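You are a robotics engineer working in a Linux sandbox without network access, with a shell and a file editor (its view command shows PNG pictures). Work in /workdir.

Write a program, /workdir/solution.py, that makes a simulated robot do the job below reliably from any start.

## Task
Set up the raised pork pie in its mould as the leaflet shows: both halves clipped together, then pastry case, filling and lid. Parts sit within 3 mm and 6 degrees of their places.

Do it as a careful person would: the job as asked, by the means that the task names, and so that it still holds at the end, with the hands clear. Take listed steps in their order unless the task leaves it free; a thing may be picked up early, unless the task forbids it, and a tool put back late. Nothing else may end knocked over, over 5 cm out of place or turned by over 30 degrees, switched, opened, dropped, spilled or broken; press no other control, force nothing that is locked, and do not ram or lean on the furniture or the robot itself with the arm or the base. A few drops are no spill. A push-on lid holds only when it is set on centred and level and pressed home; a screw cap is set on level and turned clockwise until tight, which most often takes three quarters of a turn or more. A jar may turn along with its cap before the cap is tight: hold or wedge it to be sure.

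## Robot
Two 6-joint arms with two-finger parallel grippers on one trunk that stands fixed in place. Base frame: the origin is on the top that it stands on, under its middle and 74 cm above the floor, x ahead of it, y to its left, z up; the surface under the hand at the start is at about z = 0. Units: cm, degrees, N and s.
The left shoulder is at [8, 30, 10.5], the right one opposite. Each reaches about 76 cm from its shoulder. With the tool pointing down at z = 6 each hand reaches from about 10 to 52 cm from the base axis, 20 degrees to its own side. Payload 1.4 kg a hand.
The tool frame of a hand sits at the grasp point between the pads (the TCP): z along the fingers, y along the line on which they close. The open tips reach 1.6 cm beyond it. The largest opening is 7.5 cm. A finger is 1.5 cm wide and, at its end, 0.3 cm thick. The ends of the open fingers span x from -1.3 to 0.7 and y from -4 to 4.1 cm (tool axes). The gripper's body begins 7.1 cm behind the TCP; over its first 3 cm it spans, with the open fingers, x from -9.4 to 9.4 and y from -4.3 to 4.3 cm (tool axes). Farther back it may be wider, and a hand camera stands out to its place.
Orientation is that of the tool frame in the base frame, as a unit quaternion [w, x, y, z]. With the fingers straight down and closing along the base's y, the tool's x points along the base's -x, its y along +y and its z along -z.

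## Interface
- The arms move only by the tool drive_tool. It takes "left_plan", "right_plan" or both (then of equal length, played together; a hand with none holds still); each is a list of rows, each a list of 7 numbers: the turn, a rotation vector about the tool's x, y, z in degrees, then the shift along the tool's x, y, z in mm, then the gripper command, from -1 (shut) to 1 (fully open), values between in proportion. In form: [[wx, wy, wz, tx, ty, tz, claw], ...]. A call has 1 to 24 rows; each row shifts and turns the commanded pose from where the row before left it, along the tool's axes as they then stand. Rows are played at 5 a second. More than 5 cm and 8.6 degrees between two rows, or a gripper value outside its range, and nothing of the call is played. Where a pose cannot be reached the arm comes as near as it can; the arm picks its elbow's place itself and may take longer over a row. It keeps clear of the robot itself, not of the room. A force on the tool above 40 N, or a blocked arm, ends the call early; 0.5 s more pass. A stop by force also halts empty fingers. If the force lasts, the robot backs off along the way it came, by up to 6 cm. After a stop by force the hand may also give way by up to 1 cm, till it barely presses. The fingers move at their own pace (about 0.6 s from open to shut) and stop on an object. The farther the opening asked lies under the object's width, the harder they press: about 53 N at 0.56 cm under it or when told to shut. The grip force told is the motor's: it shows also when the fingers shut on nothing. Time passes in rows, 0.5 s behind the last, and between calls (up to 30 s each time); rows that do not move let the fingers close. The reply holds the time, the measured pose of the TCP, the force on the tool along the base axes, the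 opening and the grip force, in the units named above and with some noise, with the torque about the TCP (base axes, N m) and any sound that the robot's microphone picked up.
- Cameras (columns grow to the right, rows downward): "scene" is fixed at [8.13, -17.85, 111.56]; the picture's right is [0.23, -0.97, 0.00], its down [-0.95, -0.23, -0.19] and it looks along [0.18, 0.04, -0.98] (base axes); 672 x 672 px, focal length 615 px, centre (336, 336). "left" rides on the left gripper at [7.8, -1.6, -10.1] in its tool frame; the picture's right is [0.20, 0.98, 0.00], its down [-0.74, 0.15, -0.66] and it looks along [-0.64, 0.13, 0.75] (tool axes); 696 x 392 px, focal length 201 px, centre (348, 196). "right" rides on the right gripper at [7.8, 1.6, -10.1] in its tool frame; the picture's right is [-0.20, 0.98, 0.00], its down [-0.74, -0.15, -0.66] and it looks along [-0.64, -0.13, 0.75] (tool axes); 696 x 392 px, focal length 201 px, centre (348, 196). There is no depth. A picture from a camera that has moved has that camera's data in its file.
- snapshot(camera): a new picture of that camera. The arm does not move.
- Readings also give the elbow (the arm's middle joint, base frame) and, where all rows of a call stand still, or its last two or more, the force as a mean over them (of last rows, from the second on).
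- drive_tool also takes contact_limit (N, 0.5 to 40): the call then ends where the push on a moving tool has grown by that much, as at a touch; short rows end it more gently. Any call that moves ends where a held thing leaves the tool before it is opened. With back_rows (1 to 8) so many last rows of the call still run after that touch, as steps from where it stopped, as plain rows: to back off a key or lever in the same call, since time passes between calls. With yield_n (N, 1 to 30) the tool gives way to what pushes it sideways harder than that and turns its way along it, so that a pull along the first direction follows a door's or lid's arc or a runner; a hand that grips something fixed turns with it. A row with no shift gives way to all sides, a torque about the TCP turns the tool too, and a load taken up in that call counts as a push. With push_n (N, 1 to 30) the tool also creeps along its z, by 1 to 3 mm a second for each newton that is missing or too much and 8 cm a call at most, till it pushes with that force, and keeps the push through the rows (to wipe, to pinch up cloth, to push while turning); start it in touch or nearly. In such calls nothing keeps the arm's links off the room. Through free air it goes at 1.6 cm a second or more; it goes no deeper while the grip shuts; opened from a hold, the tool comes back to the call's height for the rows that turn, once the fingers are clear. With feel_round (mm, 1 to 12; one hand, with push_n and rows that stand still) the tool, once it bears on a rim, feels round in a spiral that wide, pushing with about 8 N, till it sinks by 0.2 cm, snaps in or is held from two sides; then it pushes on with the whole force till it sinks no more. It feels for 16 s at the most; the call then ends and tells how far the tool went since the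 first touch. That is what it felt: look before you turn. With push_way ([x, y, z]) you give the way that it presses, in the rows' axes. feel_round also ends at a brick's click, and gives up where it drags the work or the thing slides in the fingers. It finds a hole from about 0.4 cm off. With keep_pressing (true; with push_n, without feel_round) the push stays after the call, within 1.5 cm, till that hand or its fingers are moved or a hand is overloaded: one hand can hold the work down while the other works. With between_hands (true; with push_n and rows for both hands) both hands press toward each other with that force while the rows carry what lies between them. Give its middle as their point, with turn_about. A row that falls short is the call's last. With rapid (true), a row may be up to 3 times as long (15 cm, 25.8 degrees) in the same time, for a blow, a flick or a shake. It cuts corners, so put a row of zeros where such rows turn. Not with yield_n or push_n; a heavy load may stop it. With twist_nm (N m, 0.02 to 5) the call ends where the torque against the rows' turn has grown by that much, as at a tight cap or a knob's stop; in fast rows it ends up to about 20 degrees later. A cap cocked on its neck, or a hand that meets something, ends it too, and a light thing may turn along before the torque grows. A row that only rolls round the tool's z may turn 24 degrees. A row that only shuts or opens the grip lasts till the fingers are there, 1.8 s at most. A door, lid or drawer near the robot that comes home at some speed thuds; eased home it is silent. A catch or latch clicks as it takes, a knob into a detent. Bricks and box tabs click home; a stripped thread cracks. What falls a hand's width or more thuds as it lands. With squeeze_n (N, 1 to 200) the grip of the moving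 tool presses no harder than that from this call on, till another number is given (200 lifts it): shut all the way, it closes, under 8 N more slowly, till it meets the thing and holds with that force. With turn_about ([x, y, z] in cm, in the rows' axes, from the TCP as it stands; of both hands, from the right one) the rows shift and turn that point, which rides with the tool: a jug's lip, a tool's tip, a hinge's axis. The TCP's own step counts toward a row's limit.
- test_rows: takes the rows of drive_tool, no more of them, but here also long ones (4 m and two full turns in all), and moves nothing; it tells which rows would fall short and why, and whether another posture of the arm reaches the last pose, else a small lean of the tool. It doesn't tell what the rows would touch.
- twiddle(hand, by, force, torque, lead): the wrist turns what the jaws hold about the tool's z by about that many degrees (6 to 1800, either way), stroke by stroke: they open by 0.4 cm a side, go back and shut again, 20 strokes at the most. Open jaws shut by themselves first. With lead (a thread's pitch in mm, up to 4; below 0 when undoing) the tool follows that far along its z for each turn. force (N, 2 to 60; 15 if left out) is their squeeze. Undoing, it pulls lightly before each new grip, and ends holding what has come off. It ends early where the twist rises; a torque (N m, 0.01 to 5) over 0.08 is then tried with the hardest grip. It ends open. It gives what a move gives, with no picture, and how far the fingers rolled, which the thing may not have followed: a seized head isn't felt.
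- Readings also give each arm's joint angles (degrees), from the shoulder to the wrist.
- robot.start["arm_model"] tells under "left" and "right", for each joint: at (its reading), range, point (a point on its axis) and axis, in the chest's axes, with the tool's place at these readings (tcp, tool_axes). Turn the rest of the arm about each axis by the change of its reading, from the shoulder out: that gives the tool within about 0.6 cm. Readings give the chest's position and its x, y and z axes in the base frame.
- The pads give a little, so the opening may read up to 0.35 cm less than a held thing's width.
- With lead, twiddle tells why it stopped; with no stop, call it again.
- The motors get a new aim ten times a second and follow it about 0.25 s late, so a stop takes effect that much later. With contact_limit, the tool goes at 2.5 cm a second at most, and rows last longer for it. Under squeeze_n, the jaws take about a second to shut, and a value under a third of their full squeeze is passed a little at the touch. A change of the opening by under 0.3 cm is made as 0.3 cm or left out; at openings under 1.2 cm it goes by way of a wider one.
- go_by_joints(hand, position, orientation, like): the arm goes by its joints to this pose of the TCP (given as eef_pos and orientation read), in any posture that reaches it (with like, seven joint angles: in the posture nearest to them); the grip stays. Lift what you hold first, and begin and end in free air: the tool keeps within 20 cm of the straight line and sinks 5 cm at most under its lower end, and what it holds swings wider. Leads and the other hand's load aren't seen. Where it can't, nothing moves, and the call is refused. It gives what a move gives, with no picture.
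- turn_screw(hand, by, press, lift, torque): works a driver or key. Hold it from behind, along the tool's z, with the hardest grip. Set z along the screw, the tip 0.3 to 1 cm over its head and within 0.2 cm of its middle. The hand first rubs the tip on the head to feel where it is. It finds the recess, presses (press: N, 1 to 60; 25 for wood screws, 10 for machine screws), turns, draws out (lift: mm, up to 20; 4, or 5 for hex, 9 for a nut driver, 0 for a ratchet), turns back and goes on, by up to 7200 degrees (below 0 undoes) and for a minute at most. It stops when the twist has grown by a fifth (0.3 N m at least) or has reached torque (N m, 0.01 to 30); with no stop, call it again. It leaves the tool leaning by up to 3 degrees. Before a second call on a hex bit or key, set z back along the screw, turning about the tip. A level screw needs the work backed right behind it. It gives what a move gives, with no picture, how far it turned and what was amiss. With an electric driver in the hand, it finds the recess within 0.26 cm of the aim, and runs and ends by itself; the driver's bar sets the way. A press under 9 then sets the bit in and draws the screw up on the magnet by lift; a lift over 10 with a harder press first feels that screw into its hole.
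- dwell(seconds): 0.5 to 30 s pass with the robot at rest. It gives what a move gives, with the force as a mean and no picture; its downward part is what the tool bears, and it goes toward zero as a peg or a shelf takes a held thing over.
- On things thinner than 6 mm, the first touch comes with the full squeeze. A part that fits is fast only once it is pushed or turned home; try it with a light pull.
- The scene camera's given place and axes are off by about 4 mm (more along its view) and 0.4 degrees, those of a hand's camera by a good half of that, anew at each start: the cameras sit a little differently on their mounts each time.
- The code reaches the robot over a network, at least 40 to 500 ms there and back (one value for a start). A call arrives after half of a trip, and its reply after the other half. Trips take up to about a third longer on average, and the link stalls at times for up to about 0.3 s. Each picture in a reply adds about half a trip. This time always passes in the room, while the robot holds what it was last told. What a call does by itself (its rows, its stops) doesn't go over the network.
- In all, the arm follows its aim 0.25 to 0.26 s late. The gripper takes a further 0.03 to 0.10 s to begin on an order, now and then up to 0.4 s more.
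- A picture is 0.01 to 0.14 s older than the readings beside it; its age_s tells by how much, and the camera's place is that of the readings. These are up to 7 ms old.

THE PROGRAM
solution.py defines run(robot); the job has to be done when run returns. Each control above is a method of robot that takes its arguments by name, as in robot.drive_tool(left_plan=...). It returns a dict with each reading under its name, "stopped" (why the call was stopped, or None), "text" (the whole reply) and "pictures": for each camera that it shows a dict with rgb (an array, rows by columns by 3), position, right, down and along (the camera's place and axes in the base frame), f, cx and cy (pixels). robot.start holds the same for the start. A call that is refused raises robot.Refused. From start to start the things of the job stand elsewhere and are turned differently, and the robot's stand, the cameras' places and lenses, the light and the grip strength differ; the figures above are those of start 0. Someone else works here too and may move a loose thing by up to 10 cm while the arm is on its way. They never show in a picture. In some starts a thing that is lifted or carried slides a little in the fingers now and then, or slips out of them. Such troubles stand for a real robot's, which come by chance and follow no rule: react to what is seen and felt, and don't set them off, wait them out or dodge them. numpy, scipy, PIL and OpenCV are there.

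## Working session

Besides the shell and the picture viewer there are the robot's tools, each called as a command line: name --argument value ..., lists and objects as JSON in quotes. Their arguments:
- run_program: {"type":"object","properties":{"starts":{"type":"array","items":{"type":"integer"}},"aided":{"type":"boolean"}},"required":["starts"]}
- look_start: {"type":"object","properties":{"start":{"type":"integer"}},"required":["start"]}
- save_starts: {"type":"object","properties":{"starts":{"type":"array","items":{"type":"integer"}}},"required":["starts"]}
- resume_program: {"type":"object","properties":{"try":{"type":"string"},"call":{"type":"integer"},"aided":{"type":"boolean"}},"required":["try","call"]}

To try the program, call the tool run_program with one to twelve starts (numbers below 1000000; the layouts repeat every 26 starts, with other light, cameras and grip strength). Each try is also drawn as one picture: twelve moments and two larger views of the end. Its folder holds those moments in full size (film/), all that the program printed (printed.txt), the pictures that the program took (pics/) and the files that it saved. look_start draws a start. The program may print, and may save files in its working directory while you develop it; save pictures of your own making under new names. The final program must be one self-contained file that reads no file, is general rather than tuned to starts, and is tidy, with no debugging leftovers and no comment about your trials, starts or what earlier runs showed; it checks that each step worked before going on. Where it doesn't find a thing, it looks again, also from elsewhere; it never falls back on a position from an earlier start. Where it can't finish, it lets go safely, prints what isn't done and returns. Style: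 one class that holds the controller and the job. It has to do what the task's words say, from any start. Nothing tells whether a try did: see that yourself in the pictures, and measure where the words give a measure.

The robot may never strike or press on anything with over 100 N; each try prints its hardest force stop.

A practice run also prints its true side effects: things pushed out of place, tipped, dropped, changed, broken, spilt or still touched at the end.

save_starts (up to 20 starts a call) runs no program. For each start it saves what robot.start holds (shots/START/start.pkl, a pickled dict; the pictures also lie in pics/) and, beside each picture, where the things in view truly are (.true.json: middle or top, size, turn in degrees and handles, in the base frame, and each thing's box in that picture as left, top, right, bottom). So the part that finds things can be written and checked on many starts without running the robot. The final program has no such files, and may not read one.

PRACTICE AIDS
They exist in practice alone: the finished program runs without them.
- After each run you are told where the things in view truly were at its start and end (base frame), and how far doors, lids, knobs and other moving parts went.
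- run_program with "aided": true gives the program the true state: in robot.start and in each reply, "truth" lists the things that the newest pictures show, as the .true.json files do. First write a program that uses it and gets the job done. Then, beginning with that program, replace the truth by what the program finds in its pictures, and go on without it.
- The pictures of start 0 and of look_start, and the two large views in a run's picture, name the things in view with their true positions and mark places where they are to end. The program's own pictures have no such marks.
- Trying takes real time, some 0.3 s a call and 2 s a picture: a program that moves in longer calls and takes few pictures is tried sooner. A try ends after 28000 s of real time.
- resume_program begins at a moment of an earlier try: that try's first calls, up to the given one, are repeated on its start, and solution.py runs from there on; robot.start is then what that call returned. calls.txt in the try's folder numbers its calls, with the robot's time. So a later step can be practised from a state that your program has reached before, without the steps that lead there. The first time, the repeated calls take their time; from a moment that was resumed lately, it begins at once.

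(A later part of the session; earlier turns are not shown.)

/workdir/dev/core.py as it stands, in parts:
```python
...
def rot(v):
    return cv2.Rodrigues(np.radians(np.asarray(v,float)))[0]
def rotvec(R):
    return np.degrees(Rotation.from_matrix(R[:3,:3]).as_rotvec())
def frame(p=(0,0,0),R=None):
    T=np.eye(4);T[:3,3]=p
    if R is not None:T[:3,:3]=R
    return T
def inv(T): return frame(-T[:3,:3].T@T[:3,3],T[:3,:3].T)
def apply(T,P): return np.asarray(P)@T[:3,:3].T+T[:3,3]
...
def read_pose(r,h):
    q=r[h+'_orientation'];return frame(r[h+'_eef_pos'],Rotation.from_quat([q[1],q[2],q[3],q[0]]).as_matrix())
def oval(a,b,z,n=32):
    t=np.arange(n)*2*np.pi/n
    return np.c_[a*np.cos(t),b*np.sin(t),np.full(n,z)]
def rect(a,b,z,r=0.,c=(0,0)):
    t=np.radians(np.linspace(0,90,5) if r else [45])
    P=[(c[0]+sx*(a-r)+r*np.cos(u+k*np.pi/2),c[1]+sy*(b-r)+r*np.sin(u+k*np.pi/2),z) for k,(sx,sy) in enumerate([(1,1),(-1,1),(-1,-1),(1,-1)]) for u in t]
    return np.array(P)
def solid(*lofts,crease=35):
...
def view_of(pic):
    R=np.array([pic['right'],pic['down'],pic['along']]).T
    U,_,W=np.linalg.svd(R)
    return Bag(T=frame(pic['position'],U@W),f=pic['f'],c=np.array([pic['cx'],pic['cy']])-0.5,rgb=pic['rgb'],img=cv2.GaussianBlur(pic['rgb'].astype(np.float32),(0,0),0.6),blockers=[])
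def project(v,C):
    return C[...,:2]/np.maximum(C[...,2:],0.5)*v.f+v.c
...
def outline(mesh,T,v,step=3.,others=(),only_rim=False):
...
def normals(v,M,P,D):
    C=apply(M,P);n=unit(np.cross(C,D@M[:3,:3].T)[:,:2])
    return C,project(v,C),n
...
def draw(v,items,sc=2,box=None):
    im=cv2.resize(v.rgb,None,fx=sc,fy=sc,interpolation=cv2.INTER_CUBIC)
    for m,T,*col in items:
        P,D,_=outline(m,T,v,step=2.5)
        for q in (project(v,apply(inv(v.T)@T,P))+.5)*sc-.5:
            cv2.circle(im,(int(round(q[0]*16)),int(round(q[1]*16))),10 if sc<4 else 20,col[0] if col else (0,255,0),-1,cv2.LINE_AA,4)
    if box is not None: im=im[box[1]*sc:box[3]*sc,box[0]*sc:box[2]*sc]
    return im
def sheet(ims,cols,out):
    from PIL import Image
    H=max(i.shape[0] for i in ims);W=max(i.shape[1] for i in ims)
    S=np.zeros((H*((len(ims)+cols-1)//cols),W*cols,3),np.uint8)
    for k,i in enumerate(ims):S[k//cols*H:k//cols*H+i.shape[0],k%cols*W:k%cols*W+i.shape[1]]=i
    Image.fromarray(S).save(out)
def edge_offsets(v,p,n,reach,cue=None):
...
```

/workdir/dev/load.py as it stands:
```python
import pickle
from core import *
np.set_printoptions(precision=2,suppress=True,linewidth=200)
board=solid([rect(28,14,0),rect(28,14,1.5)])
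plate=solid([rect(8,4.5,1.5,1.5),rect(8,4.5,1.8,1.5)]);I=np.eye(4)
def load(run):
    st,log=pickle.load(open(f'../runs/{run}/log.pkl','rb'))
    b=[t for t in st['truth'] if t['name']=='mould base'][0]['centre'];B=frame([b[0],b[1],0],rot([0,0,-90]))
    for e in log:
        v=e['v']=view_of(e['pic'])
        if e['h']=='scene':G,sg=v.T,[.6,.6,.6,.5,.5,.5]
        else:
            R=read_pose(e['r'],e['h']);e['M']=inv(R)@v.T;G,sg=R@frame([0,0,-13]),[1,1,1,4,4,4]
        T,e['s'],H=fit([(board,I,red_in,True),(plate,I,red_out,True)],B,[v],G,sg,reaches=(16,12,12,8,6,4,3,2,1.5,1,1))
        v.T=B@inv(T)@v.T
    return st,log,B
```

View /tmp/a.png

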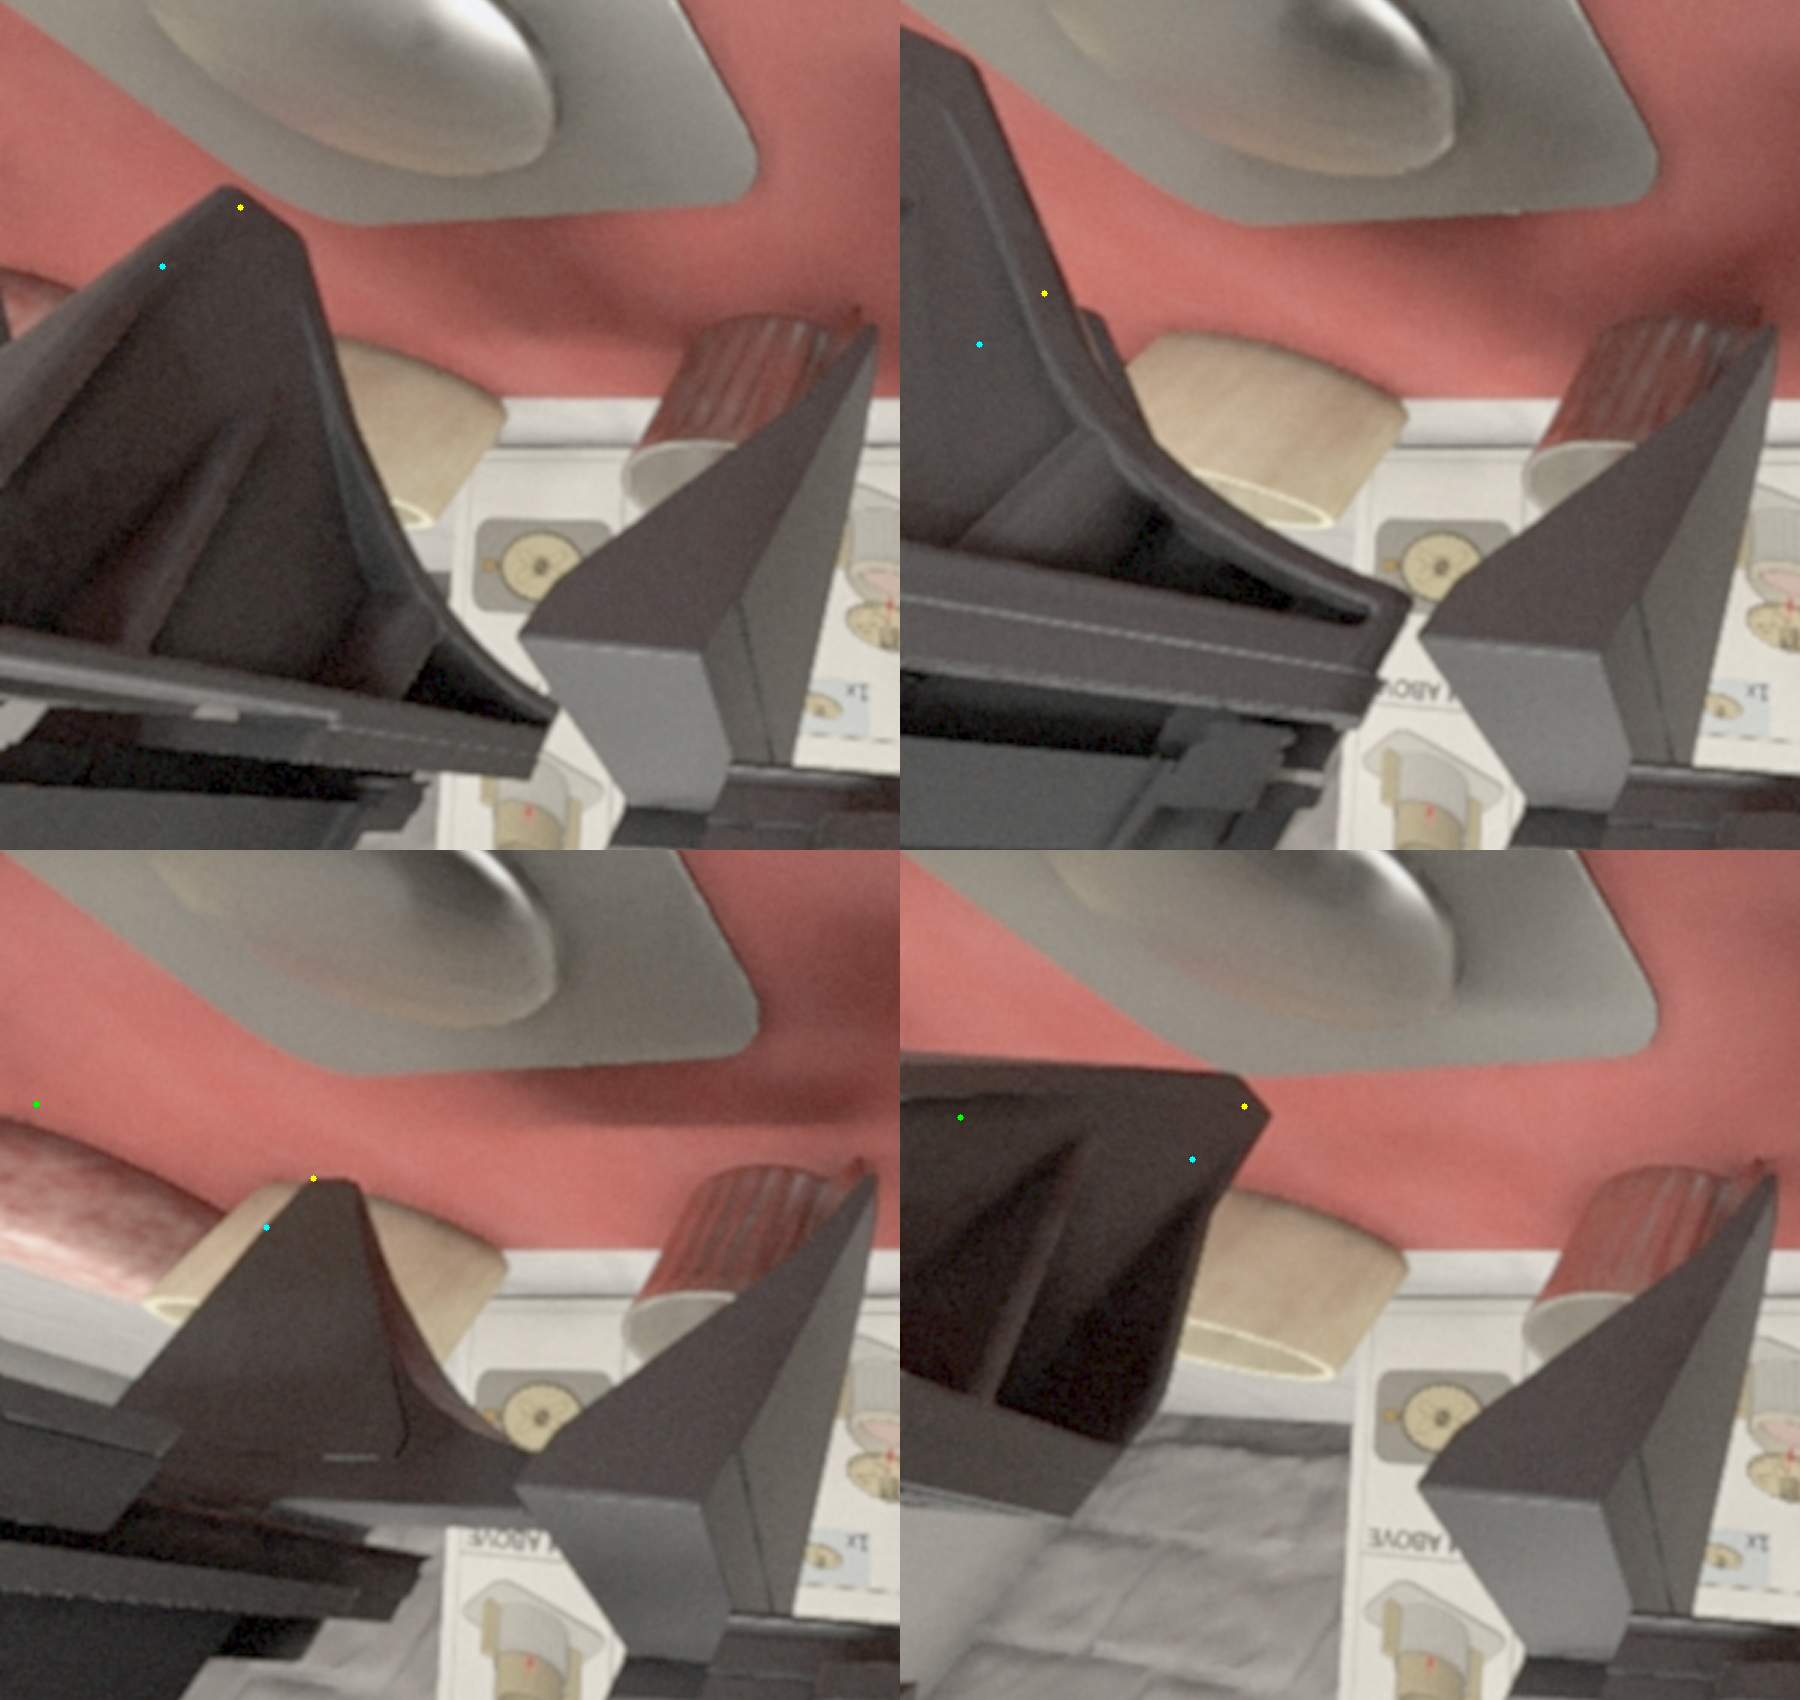

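```bash
cd /workdir/dev; cat >> load.py <<'E'
def plane(v,T,xr,yr,sc=50,gamma=.6,grid=1):
    X,Y=np.meshgrid(np.arange(xr[0],xr[1],1/sc),np.arange(yr[0],yr[1],1/sc))
    p=project(v,apply(inv(v.T)@T,np.stack([X,Y,0*X],-1))).astype(np.float32)
    im=cv2.remap(v.rgb,p[...,0],p[...,1],cv2.INTER_CUBIC);im=(255*(im/255.)**gamma).astype(np.uint8);o=im.copy()
    for x in np.arange(np.ceil(xr[0]),xr[1],grid):
        cv2.line(o,(int((x-xr[0])*sc),0),(int((x-xr[0])*sc),9999),(0,255,255),1);cv2.putText(im,'%g'%x,(int((x-xr[0])*sc)+2,12),0,.45,(0,0,255));cv2.putText(o,'%g'%x,(int((x-xr[0])*sc)+2,12),0,.45,(0,0,255))
    for y in np.arange(np.ceil(yr[0]),yr[1],grid):
        cv2.line(o,(0,int((y-yr[0])*sc)),(9999,int((y-yr[0])*sc)),(0,255,255),1);cv2.putText(im,'%g'%y,(2,int((y-yr[0])*sc)-2),0,.45,(0,0,255));cv2.putText(o,'%g'%y,(2,int((y-yr[0])*sc)-2),0,.45,(0,0,255))
    return cv2.addWeighted(im,.7,o,.3,0)
E
cat > t8.py <<'E'
from load import *
st,log,B=load('009_start27')
ims=[]
for i,y in ((0,3.75),(2,3.75),(4,-3.75),(8,-3.75)):
    v=log[i]['v'];e=log[i+1];Tt=e['v'].T@inv(e['M'])
    ims.append(plane(v,Tt@frame([0,y,0],rot([90,0,0])),(-11,4),(-9,3),50))
for i,y in ((1,3.72),(1,-3.72)):
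    e=log[i];v=e['v'];Tt=v.T@inv(e['M'])
    ims.append(plane(v,Tt@frame([0,y,0],rot([90,0,0])),(-11,4),(-9,3),50))
sheet(ims,2,'/tmp/a.png')
E
python3 t8.py
```

```text
(no output)
```

View /tmp/a.png

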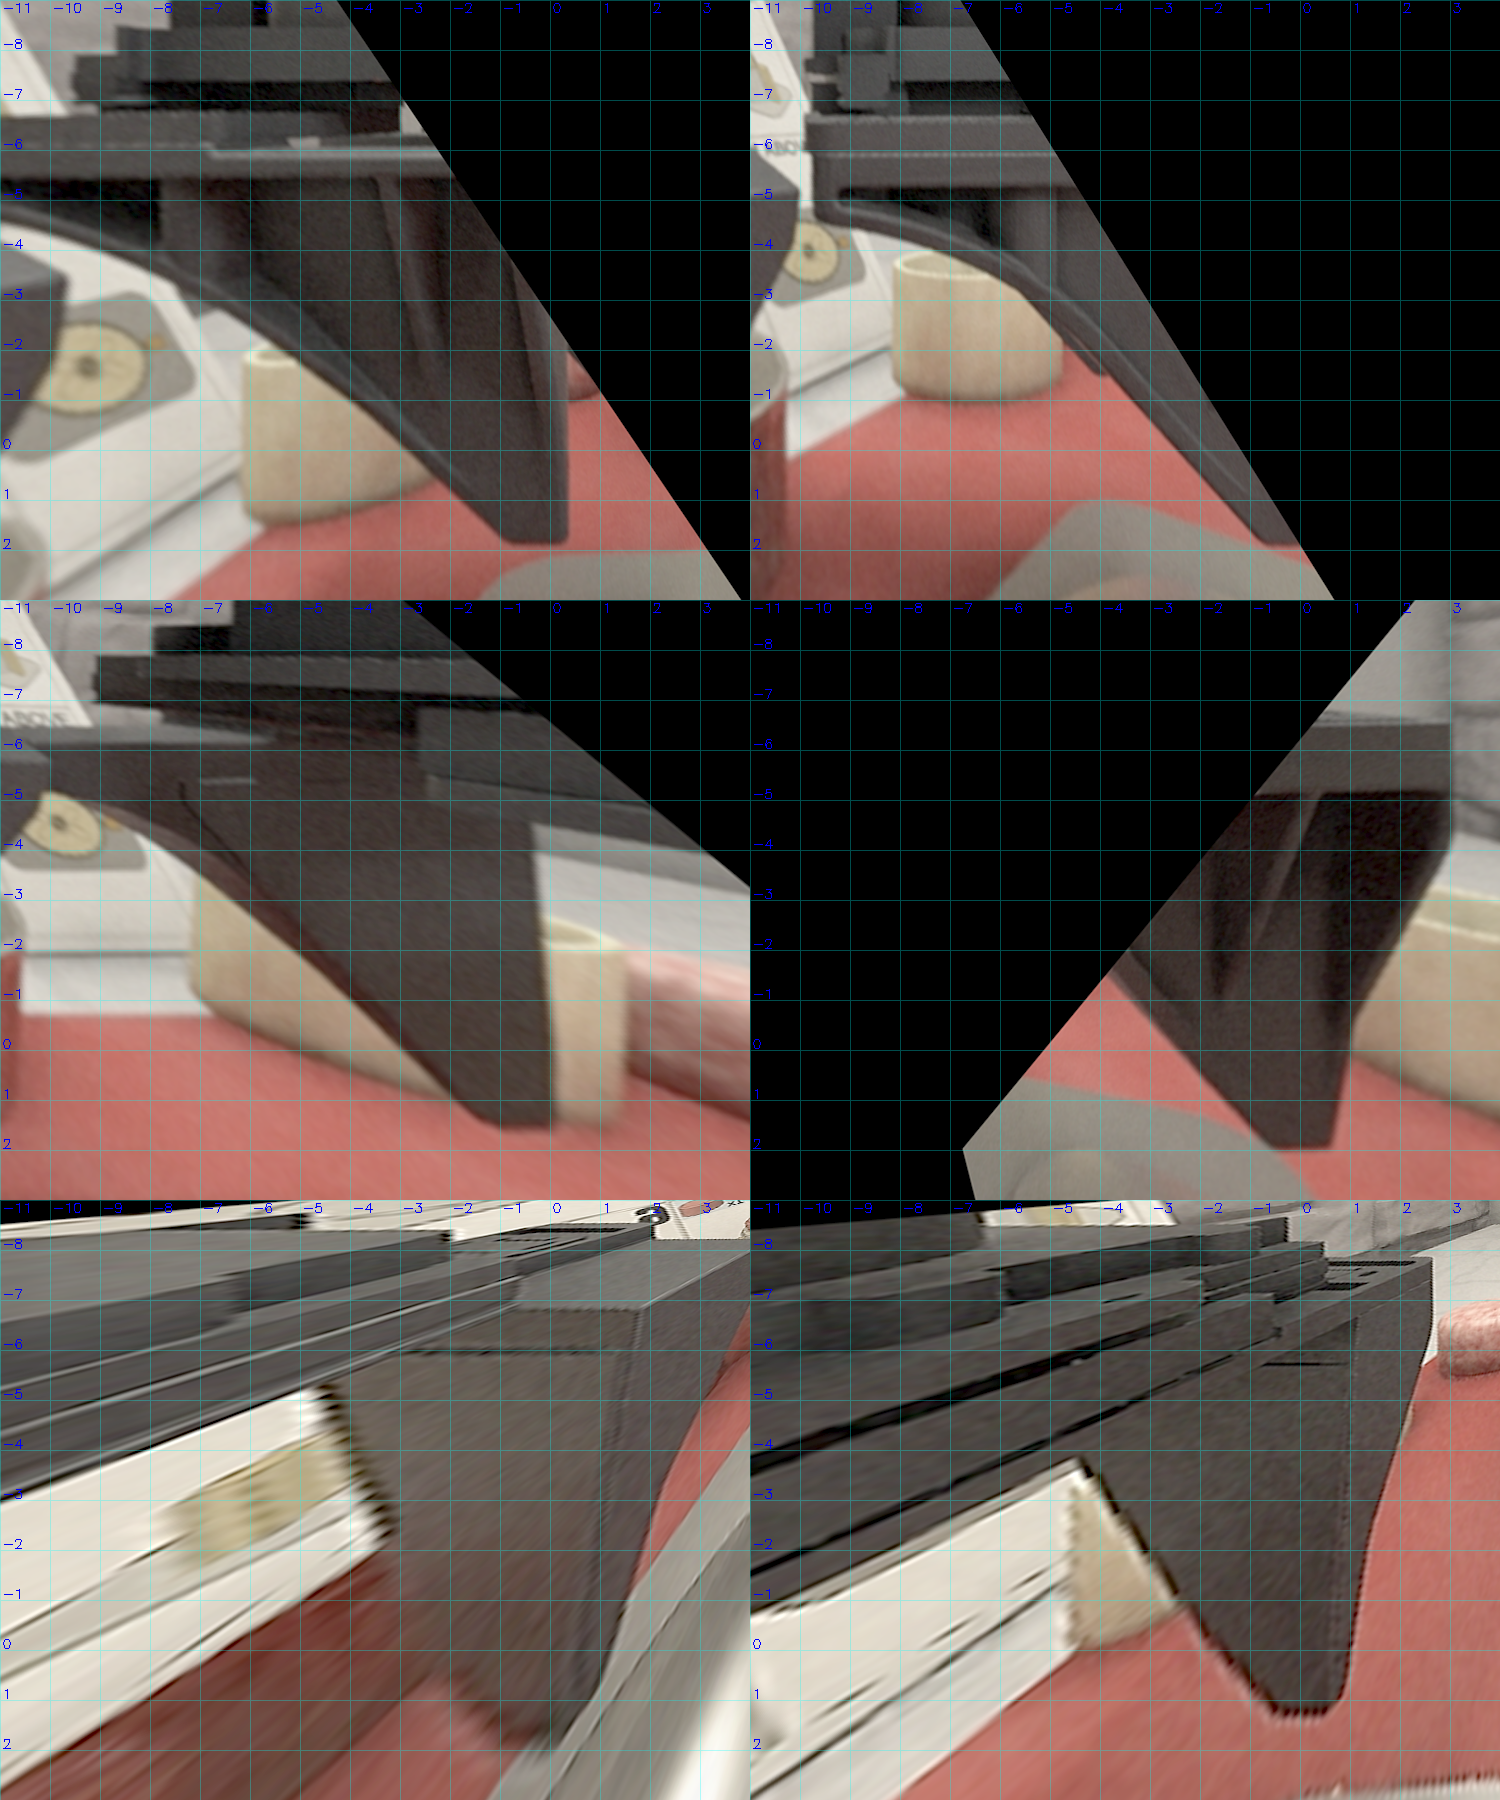

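```bash
cd /workdir/dev; cat >> load.py <<'E'
from scipy.optimize import least_squares
def tie(mesh,P):
    A,B=mesh.V[mesh.E[:,0]],mesh.V[mesh.E[:,1]];d=B-A
    t=np.clip(((P[:,None]-A)*d).sum(2)/(d*d).sum(1),0,1)
    k=np.linalg.norm(A+t[...,None]*d-P[:,None],axis=2).argmin(1)
    return mesh.E[k],t[np.arange(len(P)),k][:,None]
def shape_fit(make,p0,ps,obs,nfree,fs,cue=None,only_rim=False,reaches=(5,3,2,1.5,1,1),keep=None):
    """obs: (view, function(x6)->pose of mesh, group)"""
    p0=np.array(p0,float);x=np.r_[p0,np.zeros(6*nfree)];x0=x.copy();sg=np.r_[np.ones(len(p0))*ps,np.tile(fs,nfree)];n=len(p0)
    for reach in reaches:
        m=make(x[:n]);D=[]
        for v,f,g in obs:
            T=f(x[n+6*g:n+6*g+6]);P,d,_=outline(m,T,v,only_rim=only_rim,step=2)
            if keep is not None:k=keep(P);P,d=P[k],d[k]
            if len(P)<3:continue
            C,p,nn=normals(v,inv(v.T)@T,P,d);o,w=edge_offsets(v,p,nn,reach,cue)
            D.append((v,f,g,*tie(m,P),p+nn*o[:,None],nn,np.sqrt(w)))
        def res(x):
            V=make(x[:n]).V
            r=[w*((project(v,apply(inv(v.T)@f(x[n+6*g:n+6*g+6]),V[E[:,0]]*(1-t)+V[E[:,1]]*t))-q)*nn).sum(1) for v,f,g,E,t,q,nn,w in D]
            r=np.concatenate(r);r=np.sign(r)*np.sqrt(np.log1p((r/(.4*reach))**2))*.4*reach
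            return np.r_[r,(x-x0)/sg]
        x=least_squares(res,x,max_nfev=6).x
    r=res(x)[:-len(x)];print('median',np.median(np.abs(r[r!=0])).round(3),len(r))
    return x[:n],x[n:].reshape(-1,6)
E
cat > t9.py <<'E'
from load import *
st,log,B=load('008_start1')
MM={h:[] for h in('left','right')};S=[]
for s in range(40):
    st=pickle.load(open(f'../shots/{s}/start.pkl','rb'));S.append(st)
    for h in MM:MM[h].append(inv(read_pose(st,h))@view_of(st['pictures'][h]).T)
M={h:frame(np.mean(m,0)[:3,3],Rotation.from_matrix([x[:3,:3] for x in m]).mean().as_matrix()) for h,m in MM.items()}
print({h:(m[:3,3],rotvec(m)) for h,m in M.items()})
def make(p):
    z=[p[0],1.45+p[0]-1.6,-.4,-2,-4]
    return solid([np.array([[b,0,k],[f,0,k],[f2,t,k],[b,t,k]]) for k,b,f,f2,t in zip(z,p[1:6],p[6:11],p[6:11],p[11:16])])
p0=[1.6,-.5,-.75,-2.4,-3.7,-5.6, .45,.58,.75,.9,1.1, .25,.3,.55,1.3,2.2]
obs=[];g=0
def add(v,h,w,g):
    v.T=np.eye(4)
    for sgn in (1,-1):
        obs.append((v,lambda x,sgn=sgn,w=w,h=h:frame(x[:3],rot(x[3:]))@inv(M[h])@np.diag([1,sgn,1,1.])@frame([0,w/2,0]),g))
for e in log[:12]:
    w=e['r'][e['h']+'_gripper_width']
    if w>1:add(e['v'],e['h'],w,int(e['h']=='left'))
g=2
for st in S[:12]:
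    for h in M:add(view_of(st['pictures'][h]),h,st[h+'_gripper_width'],g);g+=1
dark=lambda a,b:(a.max(-1)<110)*(b.max(-1)>a.max(-1)+20)
import core
def normals2(v,Mx,P,D):
    C,p,n=core.normals(v,Mx,P,D);return C,p,n*np.sign(np.linalg.det(Mx))
import load as L;L.normals=normals2
p,x=shape_fit(make,p0,.3,obs,g,[.2,.2,.2,.25,.25,.25],dark,True,keep=lambda P:P[:,2]>-3.6)
print(p);print(x[:8],x.mean(0),x.std(0))
ims=[]
for k in (2,10,20,22):
    ims.append(draw(obs[k][0],[(make(p),obs[k+i][1](x[obs[k][2]])) for i in (0,1)],4,(230,140,470,290)))
sheet(ims,2,'/tmp/a.png')
E
time python3 t9.py
```

```text
{'left': (array([  7.81,  -1.61, -10.04]), array([-34.33, -27.98,  74.71])), 'right': (array([  7.81,   1.61, -10.05]), array([-29.5 , -36.26,  96.79]))}
median 0.175 6720
[ 1.59 -0.48 -0.77 -2.24 -3.27 -4.73  0.33  0.57  0.51  0.67  0.64  0.31  0.24  0.57  0.91  1.82]
[[ 0.17 -0.05  0.35 -0.31 -0.24 -0.18]
 [ 0.12 -0.05  0.1  -0.2   0.37  0.17]
 [-0.11  0.01 -0.52  0.05 -0.13 -0.07]
 [ 0.15 -0.01  0.23 -0.02  0.09 -0.04]
 [ 0.18  0.02  0.08 -0.05  0.1   0.22]
 [ 0.11  0.01  0.35 -0.11 -0.   -0.25]
 [-0.09 -0.05 -0.18  0.06 -0.06  0.16]
 [ 0.06  0.1  -0.17  0.03  0.01 -0.35]] [ 0.04 -0.01 -0.01 -0.03 -0.   -0.01] [0.12 0.08 0.24 0.09 0.1  0.19]
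real	0m23.402s
user	0m29.399s
sys	0m0.531s
```

View /tmp/a.png

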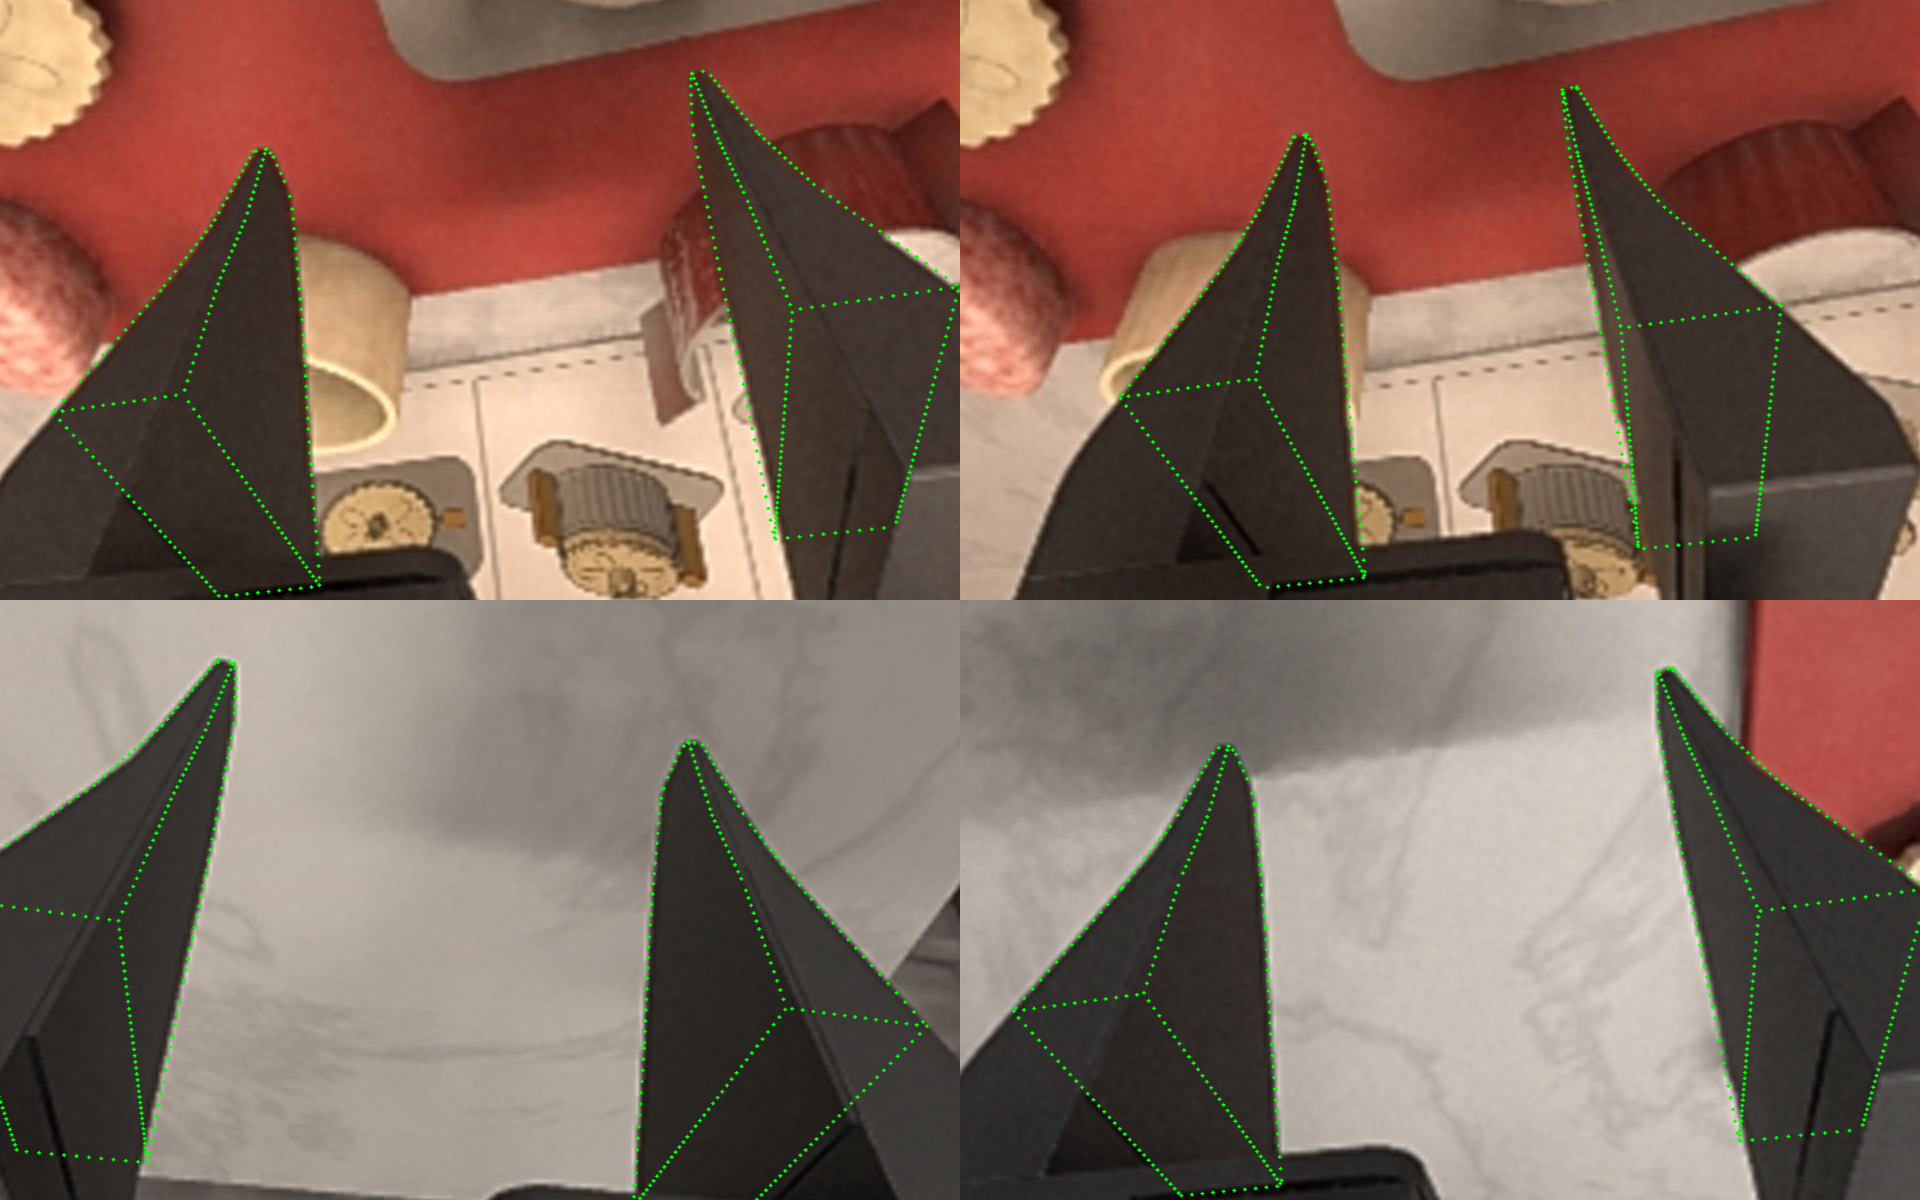

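```bash
cd /workdir/dev; cat > t10.py <<'E'
from load import *
import sys
st,l8,B=load('008_start1');st,l9,B=load('009_start27')
log=[e for e in l8+l9 if e['h']!='scene' and e['s']>.28]
fin=solid([np.array([[b,0,k],[f,0,k],[f,t,k],[b,t,k]]) for k,b,f,t in zip([1.8,-.4,-4,-7],[-.9,-2.4,-5,-9],[.8,.9,1.1,1.3],[.5,.8,2.2,2.4])])
body=solid([rect(5.3,5.2,-5.8,c=(-4.2,0)),rect(5.3,5.2,-14,c=(-4.2,0))])
for e in log:
    Tt=e['v'].T@inv(e['M']);w=e['r'][e['h']+'_gripper_width']
    e['v'].blockers=[(fin,Tt@np.diag([1,s,1,1.])@frame([0,w/2-.2,0])) for s in(1,-1)]+[(body,Tt)]
def go(name,make,p0,T,cue=None,tags=None,show=(0,1,2),ps=.15,keep=None):
    obs=[]
    for e in log:
        C=apply(inv(e['v'].T),T[:3,3]);p=project(e['v'],C)
        if e['tag'] in tags and np.linalg.norm(C)<26 and C[2]>5 and 30<p[0]<666 and 20<p[1]<330:obs.append((e['v'],lambda x:T@frame(x[:3],rot(x[3:])),0))
    p,x=shape_fit(make,p0,ps,obs,1,[.05,.05,.01,.05,.05,.5],cue,reaches=(2,1.5,1,1,1),keep=keep)
    print(name,len(obs),p,x)
    ims=[]
    for k in show:
        v=obs[k%len(obs)][0];q=project(v,apply(inv(v.T)@T,make(p).V));c=(q.min(0)+q.max(0))/2;r=(q.max(0)-q.min(0)).max()/2+4
        sc=int(np.ceil(250/r));x0,y0=np.maximum(0,c-r).astype(int)
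        im=draw(v,[(make(p),obs[0][1](x[0]))],sc,(x0,y0,int(x0+2*r),int(y0+2*r)));ims.append(cv2.resize(im,(480,int(480*im.shape[0]/im.shape[1])),interpolation=cv2.INTER_AREA))
    return ims
ims=[]
ims+=go('case',lambda p:solid([oval(p[0]-p[5],p[1]-p[5],0),oval(p[0],p[1],p[6]),oval(p[0],p[1],5.6),oval(p[2],p[3],5.6),oval(p[2],p[3],p[4])]),[4.4,3,3.9,2.5,.5,.15,.3],frame([41.2,-16.7,1.5],rot([0,0,64])),tags=['case','lid','fill'],show=(0,2,9,12))
ims+=go('fill',lambda p:solid([oval(p[0]-p[2],p[1]-p[2],0),oval(p[0],p[1],p[3]),oval(p[0],p[1],4.1-p[4]),oval(p[0]-p[5],p[1]-p[5],4.1)],crease=60),[3.7,2.3,.3,.4,.4,.4],frame([37.9,-26,1.5],rot([0,0,6])),tags=['case','lid','fill'],show=(0,2,4,6))
def lid(p):
    return solid([oval(p[0],p[1],p[2]),oval(p[0],p[1],p[3])],[oval(p[4],p[4],p[3],6)@rot([0,0,p[6]]).T,oval(p[4],p[4],p[5],6)@rot([0,0,p[6]]).T])
ims+=go('lid',lid,[4.5,3.1,.5,1.1,1.05,2.8,0],frame([28.5,-22,2.3],rot([0,0,-90])),tags=['lid','lidlow'],show=(0,4,8,-1),ps=.3)
sheet(ims,4,'/tmp/a.png')
E
time python3 t10.py
```

```text
median 0.395 3155
case 9 [4.46 2.94 4.02 2.57 0.48 0.1  0.23] [[ 0.01 -0.11  0.03  0.02  0.01  0.34]]
median 0.32 1462
fill 14 [3.67 2.25 0.4  0.5  0.38 0.34] [[ 0.03 -0.07  0.    0.01  0.    0.26]]
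median 0.429 2289
lid 10 [4.48 3.11 0.58 1.19 0.99 2.76 0.05] [[ 0.09 -0.04  0.   -0.   -0.   -0.11]]
real	0m4.983s
user	0m7.320s
sys	0m0.220s
```

View /tmp/a.png

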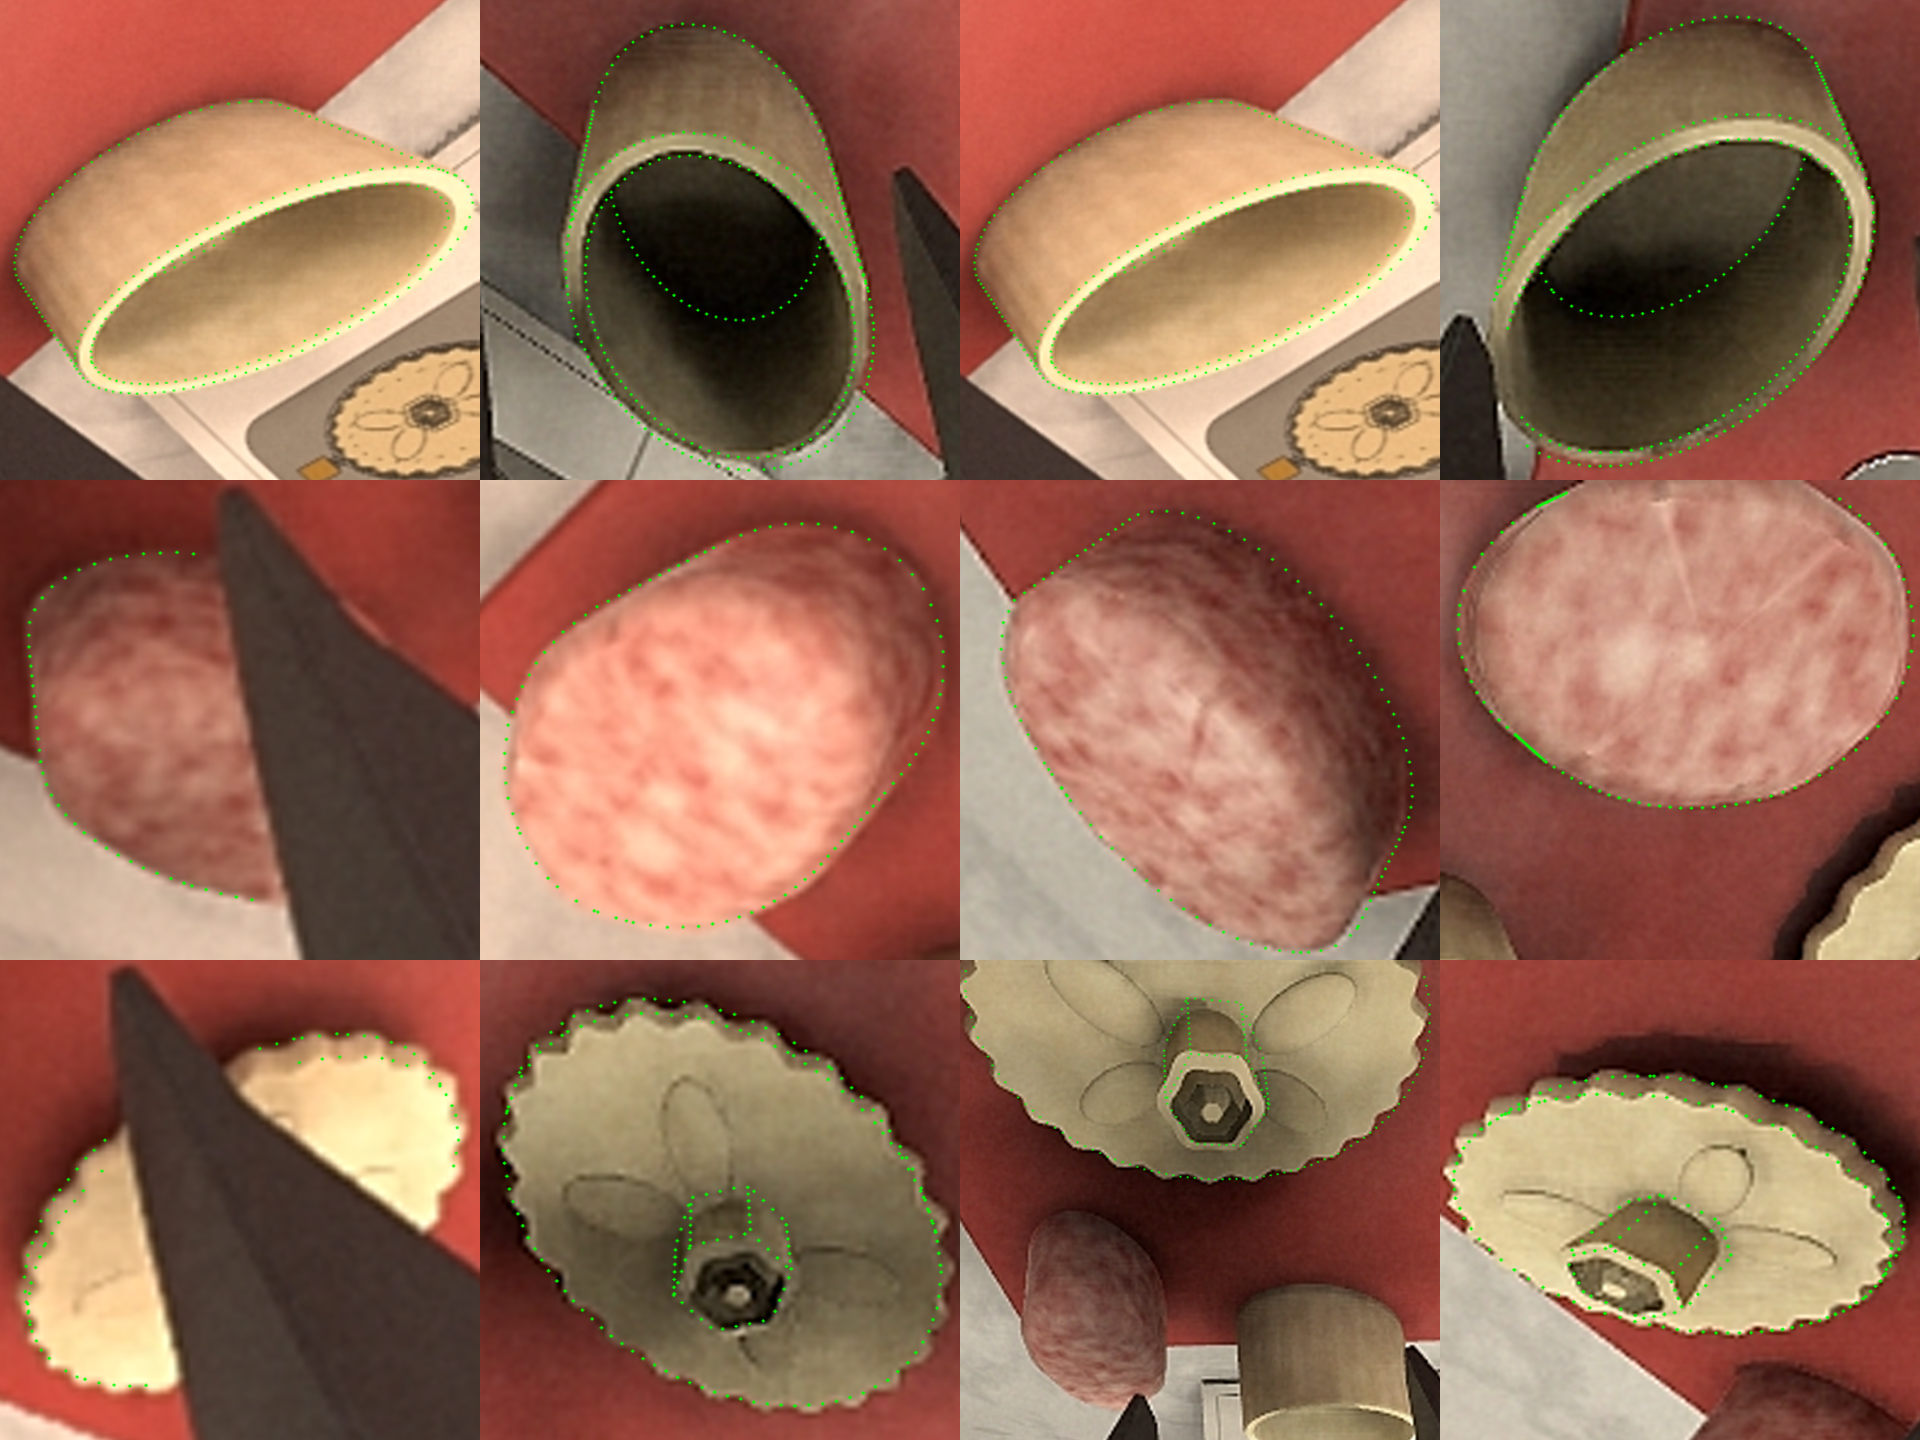

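```bash
cd /workdir/dev; cat > t11.py <<'E'
from load import *
from scipy.sparse import lil_matrix
data=[]
for run in ('008_start1','009_start27'):
    st,l,B=load(run);data+=[(e['v'],B) for e in l if e['h']!='scene' and e['s']>.35 and e['tag'] not in('open','gripper')]
boss=solid([oval(4.4,3,1.8),oval(4.4,3,2.2)])
def make(p):return solid([rect(28+p[4],14+p[4],p[5]),rect(28+p[6],14+p[6],1.5)]),solid([rect(p[0]+p[7],p[1]+p[7],1.5,p[2]+p[7]),rect(p[0],p[1],p[3],p[2])])
p0=np.array([8,4.5,1.5,1.8,0,0,0,0, 0,0,0,0]);ps=np.array([.2,.2,.3,.2,.2,.2,1e-4,.2, 1,1,.01,.01]);n=len(p0)
x=np.r_[p0,np.zeros(6*len(data))]
def proj(v,C,p):
    u=C[:,:2]/C[:,2:];return u*(1+p[11]*(u*u).sum(1,keepdims=True))*v.f*(1+p[10])+v.c+p[8:10]
D=[]
for g,(v,B) in enumerate(data):
    for k,(m,cue) in enumerate(zip(make(p0),(red_in,red_out))):
        P,d,_=outline(m,B,v,only_rim=True)
        if not len(P):continue
        C,p,nn=normals(v,inv(v.T)@B,P,d);o,w=edge_offsets(v,p,nn,1.5,cue);s=(w>.3)&(np.abs(o)<2)
        if s.any():D.append((v,B,g,k,*tie(m,P[s]),(p+nn*o[:,None])[s],nn[s],P[s]))
def res(x,split=False):
    ms=make(x[:n]);r=[]
    for v,B,g,k,E,t,q,nn,P in D:
        V=ms[k].V;y=x[n+6*g:n+6*g+6]
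        r.append(((proj(v,apply(frame(y[:3],rot(y[3:]))@inv(v.T)@B,V[E[:,0]]*(1-t)+V[E[:,1]]*t),x)-q)*nn).sum(1))
    return r if split else np.r_[np.concatenate(r),(x[:n]-p0)/ps]
r=res(x);print(np.median(np.abs(r)))
x=least_squares(res,x,loss='cauchy',f_scale=.2,max_nfev=15).x
r=res(x);print(np.median(np.abs(r)),x[:n].round(4).tolist());print(x[n:].reshape(-1,6).std(0),x[n:].reshape(-1,6).mean(0))
P=np.vstack([d[-1] for d in D]);r=np.concatenate(res(x,True));r0=np.concatenate(res(np.r_[p0,np.zeros(6*len(data))],True));k=np.concatenate([np.full(len(d[-1]),d[3]) for d in D])
for kk in(0,1):
    for name,s in(('low',P[:,2]<(.1,1.55)[kk]),('top',P[:,2]>(1.45,1.75)[kk])):
        s=s&(k==kk);print(kk,name,s.sum(),np.percentile(r0[s],[10,50,90]),np.percentile(r[s],[10,50,90]))
E
time python3 t11.py
```

```text
0.08867526054383756
0.07975969225992713 [8.016, 4.5585, 1.9763, 1.7966, -0.0063, 0.1829, -0.0, -0.1824, -0.2327, 1.1163, 0.0056, -0.0003]
[1.17 0.39 1.19 0.42 1.31 0.9 ] [ 0.21 -0.14  0.41  0.16  0.07 -0.07]
0 low 418 [-0.24 -0.    0.2 ] [-0.2   0.    0.18]
0 top 2808 [-0.17  0.    0.19] [-0.15  0.    0.16]
1 low 643 [-0.18  0.15  1.26] [-0.51  0.01  0.49]
1 top 686 [-0.31  0.23  1.31] [-0.31  0.01  0.41]
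real	0m7.267s
user	0m9.807s
sys	0m0.144s
```

```bash
cd /workdir/dev; sed -i 's/plate=solid(\[rect(8,4.5,1.5,1.5),rect(8,4.5,1.8,1.5)\])/plate=solid([rect(8,4.5,1.79,2),rect(8,4.5,1.8,2)])/' load.py
sed -i 's/rect(p\[0\]+p\[7\],p\[1\]+p\[7\],1.5,p\[2\]+p\[7\])/rect(p[0],p[1],p[3]-.01,p[2])/; s/p0=np.array(\[8,4.5,1.5,1.8/p0=np.array([8,4.5,2,1.8/; s/(x\[:n\]-p0)\/ps\]/(x[:n]-p0)\/ps,x[n:]*.1]/' t11.py; python3 t11.py | head -6;  sed -i 's/ 1,1,.01,.01\]/ 1e-4,1e-4,1e-6,1e-6]/' t11.py; python3 t11.py | head -6
```

```text
0.07550805062052279
0.06597759699871812 [7.9918, 4.4941, 1.9613, 1.9046, 0.0181, 0.8484, -0.0, -0.0, -0.0199, 0.3306, 0.001, -0.0001]
[0.07 0.12 0.05 0.21 0.13 0.08] [-0.04 -0.07  0.04 -0.    0.05  0.01]
0 low 409 [-0.14  0.01  0.25] [-0.18 -0.01  0.16]
0 top 2806 [-0.13  0.01  0.18] [-0.13  0.    0.14]
0.07550805062052279
0.06595454408390566 [7.992, 4.4946, 1.9605, 1.9045, 0.0224, 0.8431, -0.0, 0.0, 0.0, 0.0, -0.0, -0.0]
[0.07 0.12 0.04 0.21 0.12 0.08] [-0.04 -0.07  0.02 -0.08  0.05  0.02]
0 low 409 [-0.14  0.01  0.25] [-0.18 -0.    0.17]
0 top 2806 [-0.13  0.01  0.18] [-0.13  0.    0.14]Traceback (most recent call last):
  File "/workdir/dev/t11.py", line 31, in <module>
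    s=s&(k==kk);print(kk,name,s.sum(),np.percentile(r0[s],[10,50,90]),np.percentile(r[s],[10,50,90]))
                                      ~~~~~~~~~~~~~^^^^^^^^^^^^^^^^^^
    return _quantile_unchecked(
        a, q, axis, out, overwrite_input, method, keepdims, weights)
    return _ureduce(a,
                    func=_quantile_ureduce_func,
    ...<5 lines>...
                    overwrite_input=overwrite_input,
                    method=method)
    r = func(a, **kwargs)
    result = _quantile(arr,
                       quantiles=q,
    ...<2 lines>...
                       out=out,
                       weights=wgt)
    slices_having_nans = np.isnan(arr[-1, ...])
                                  ~~~^^^^^^^^^
IndexError: index -1 is out of bounds for axis 0 with size 0
Traceback (most recent call last):
  File "/workdir/dev/t11.py", line 31, in <module>
    s=s&(k==kk);print(kk,name,s.sum(),np.percentile(r0[s],[10,50,90]),np.percentile(r[s],[10,50,90]))
                                      ~~~~~~~~~~~~~^^^^^^^^^^^^^^^^^^
IndexError: index -1 is out of bounds for axis 0 with size 0
```

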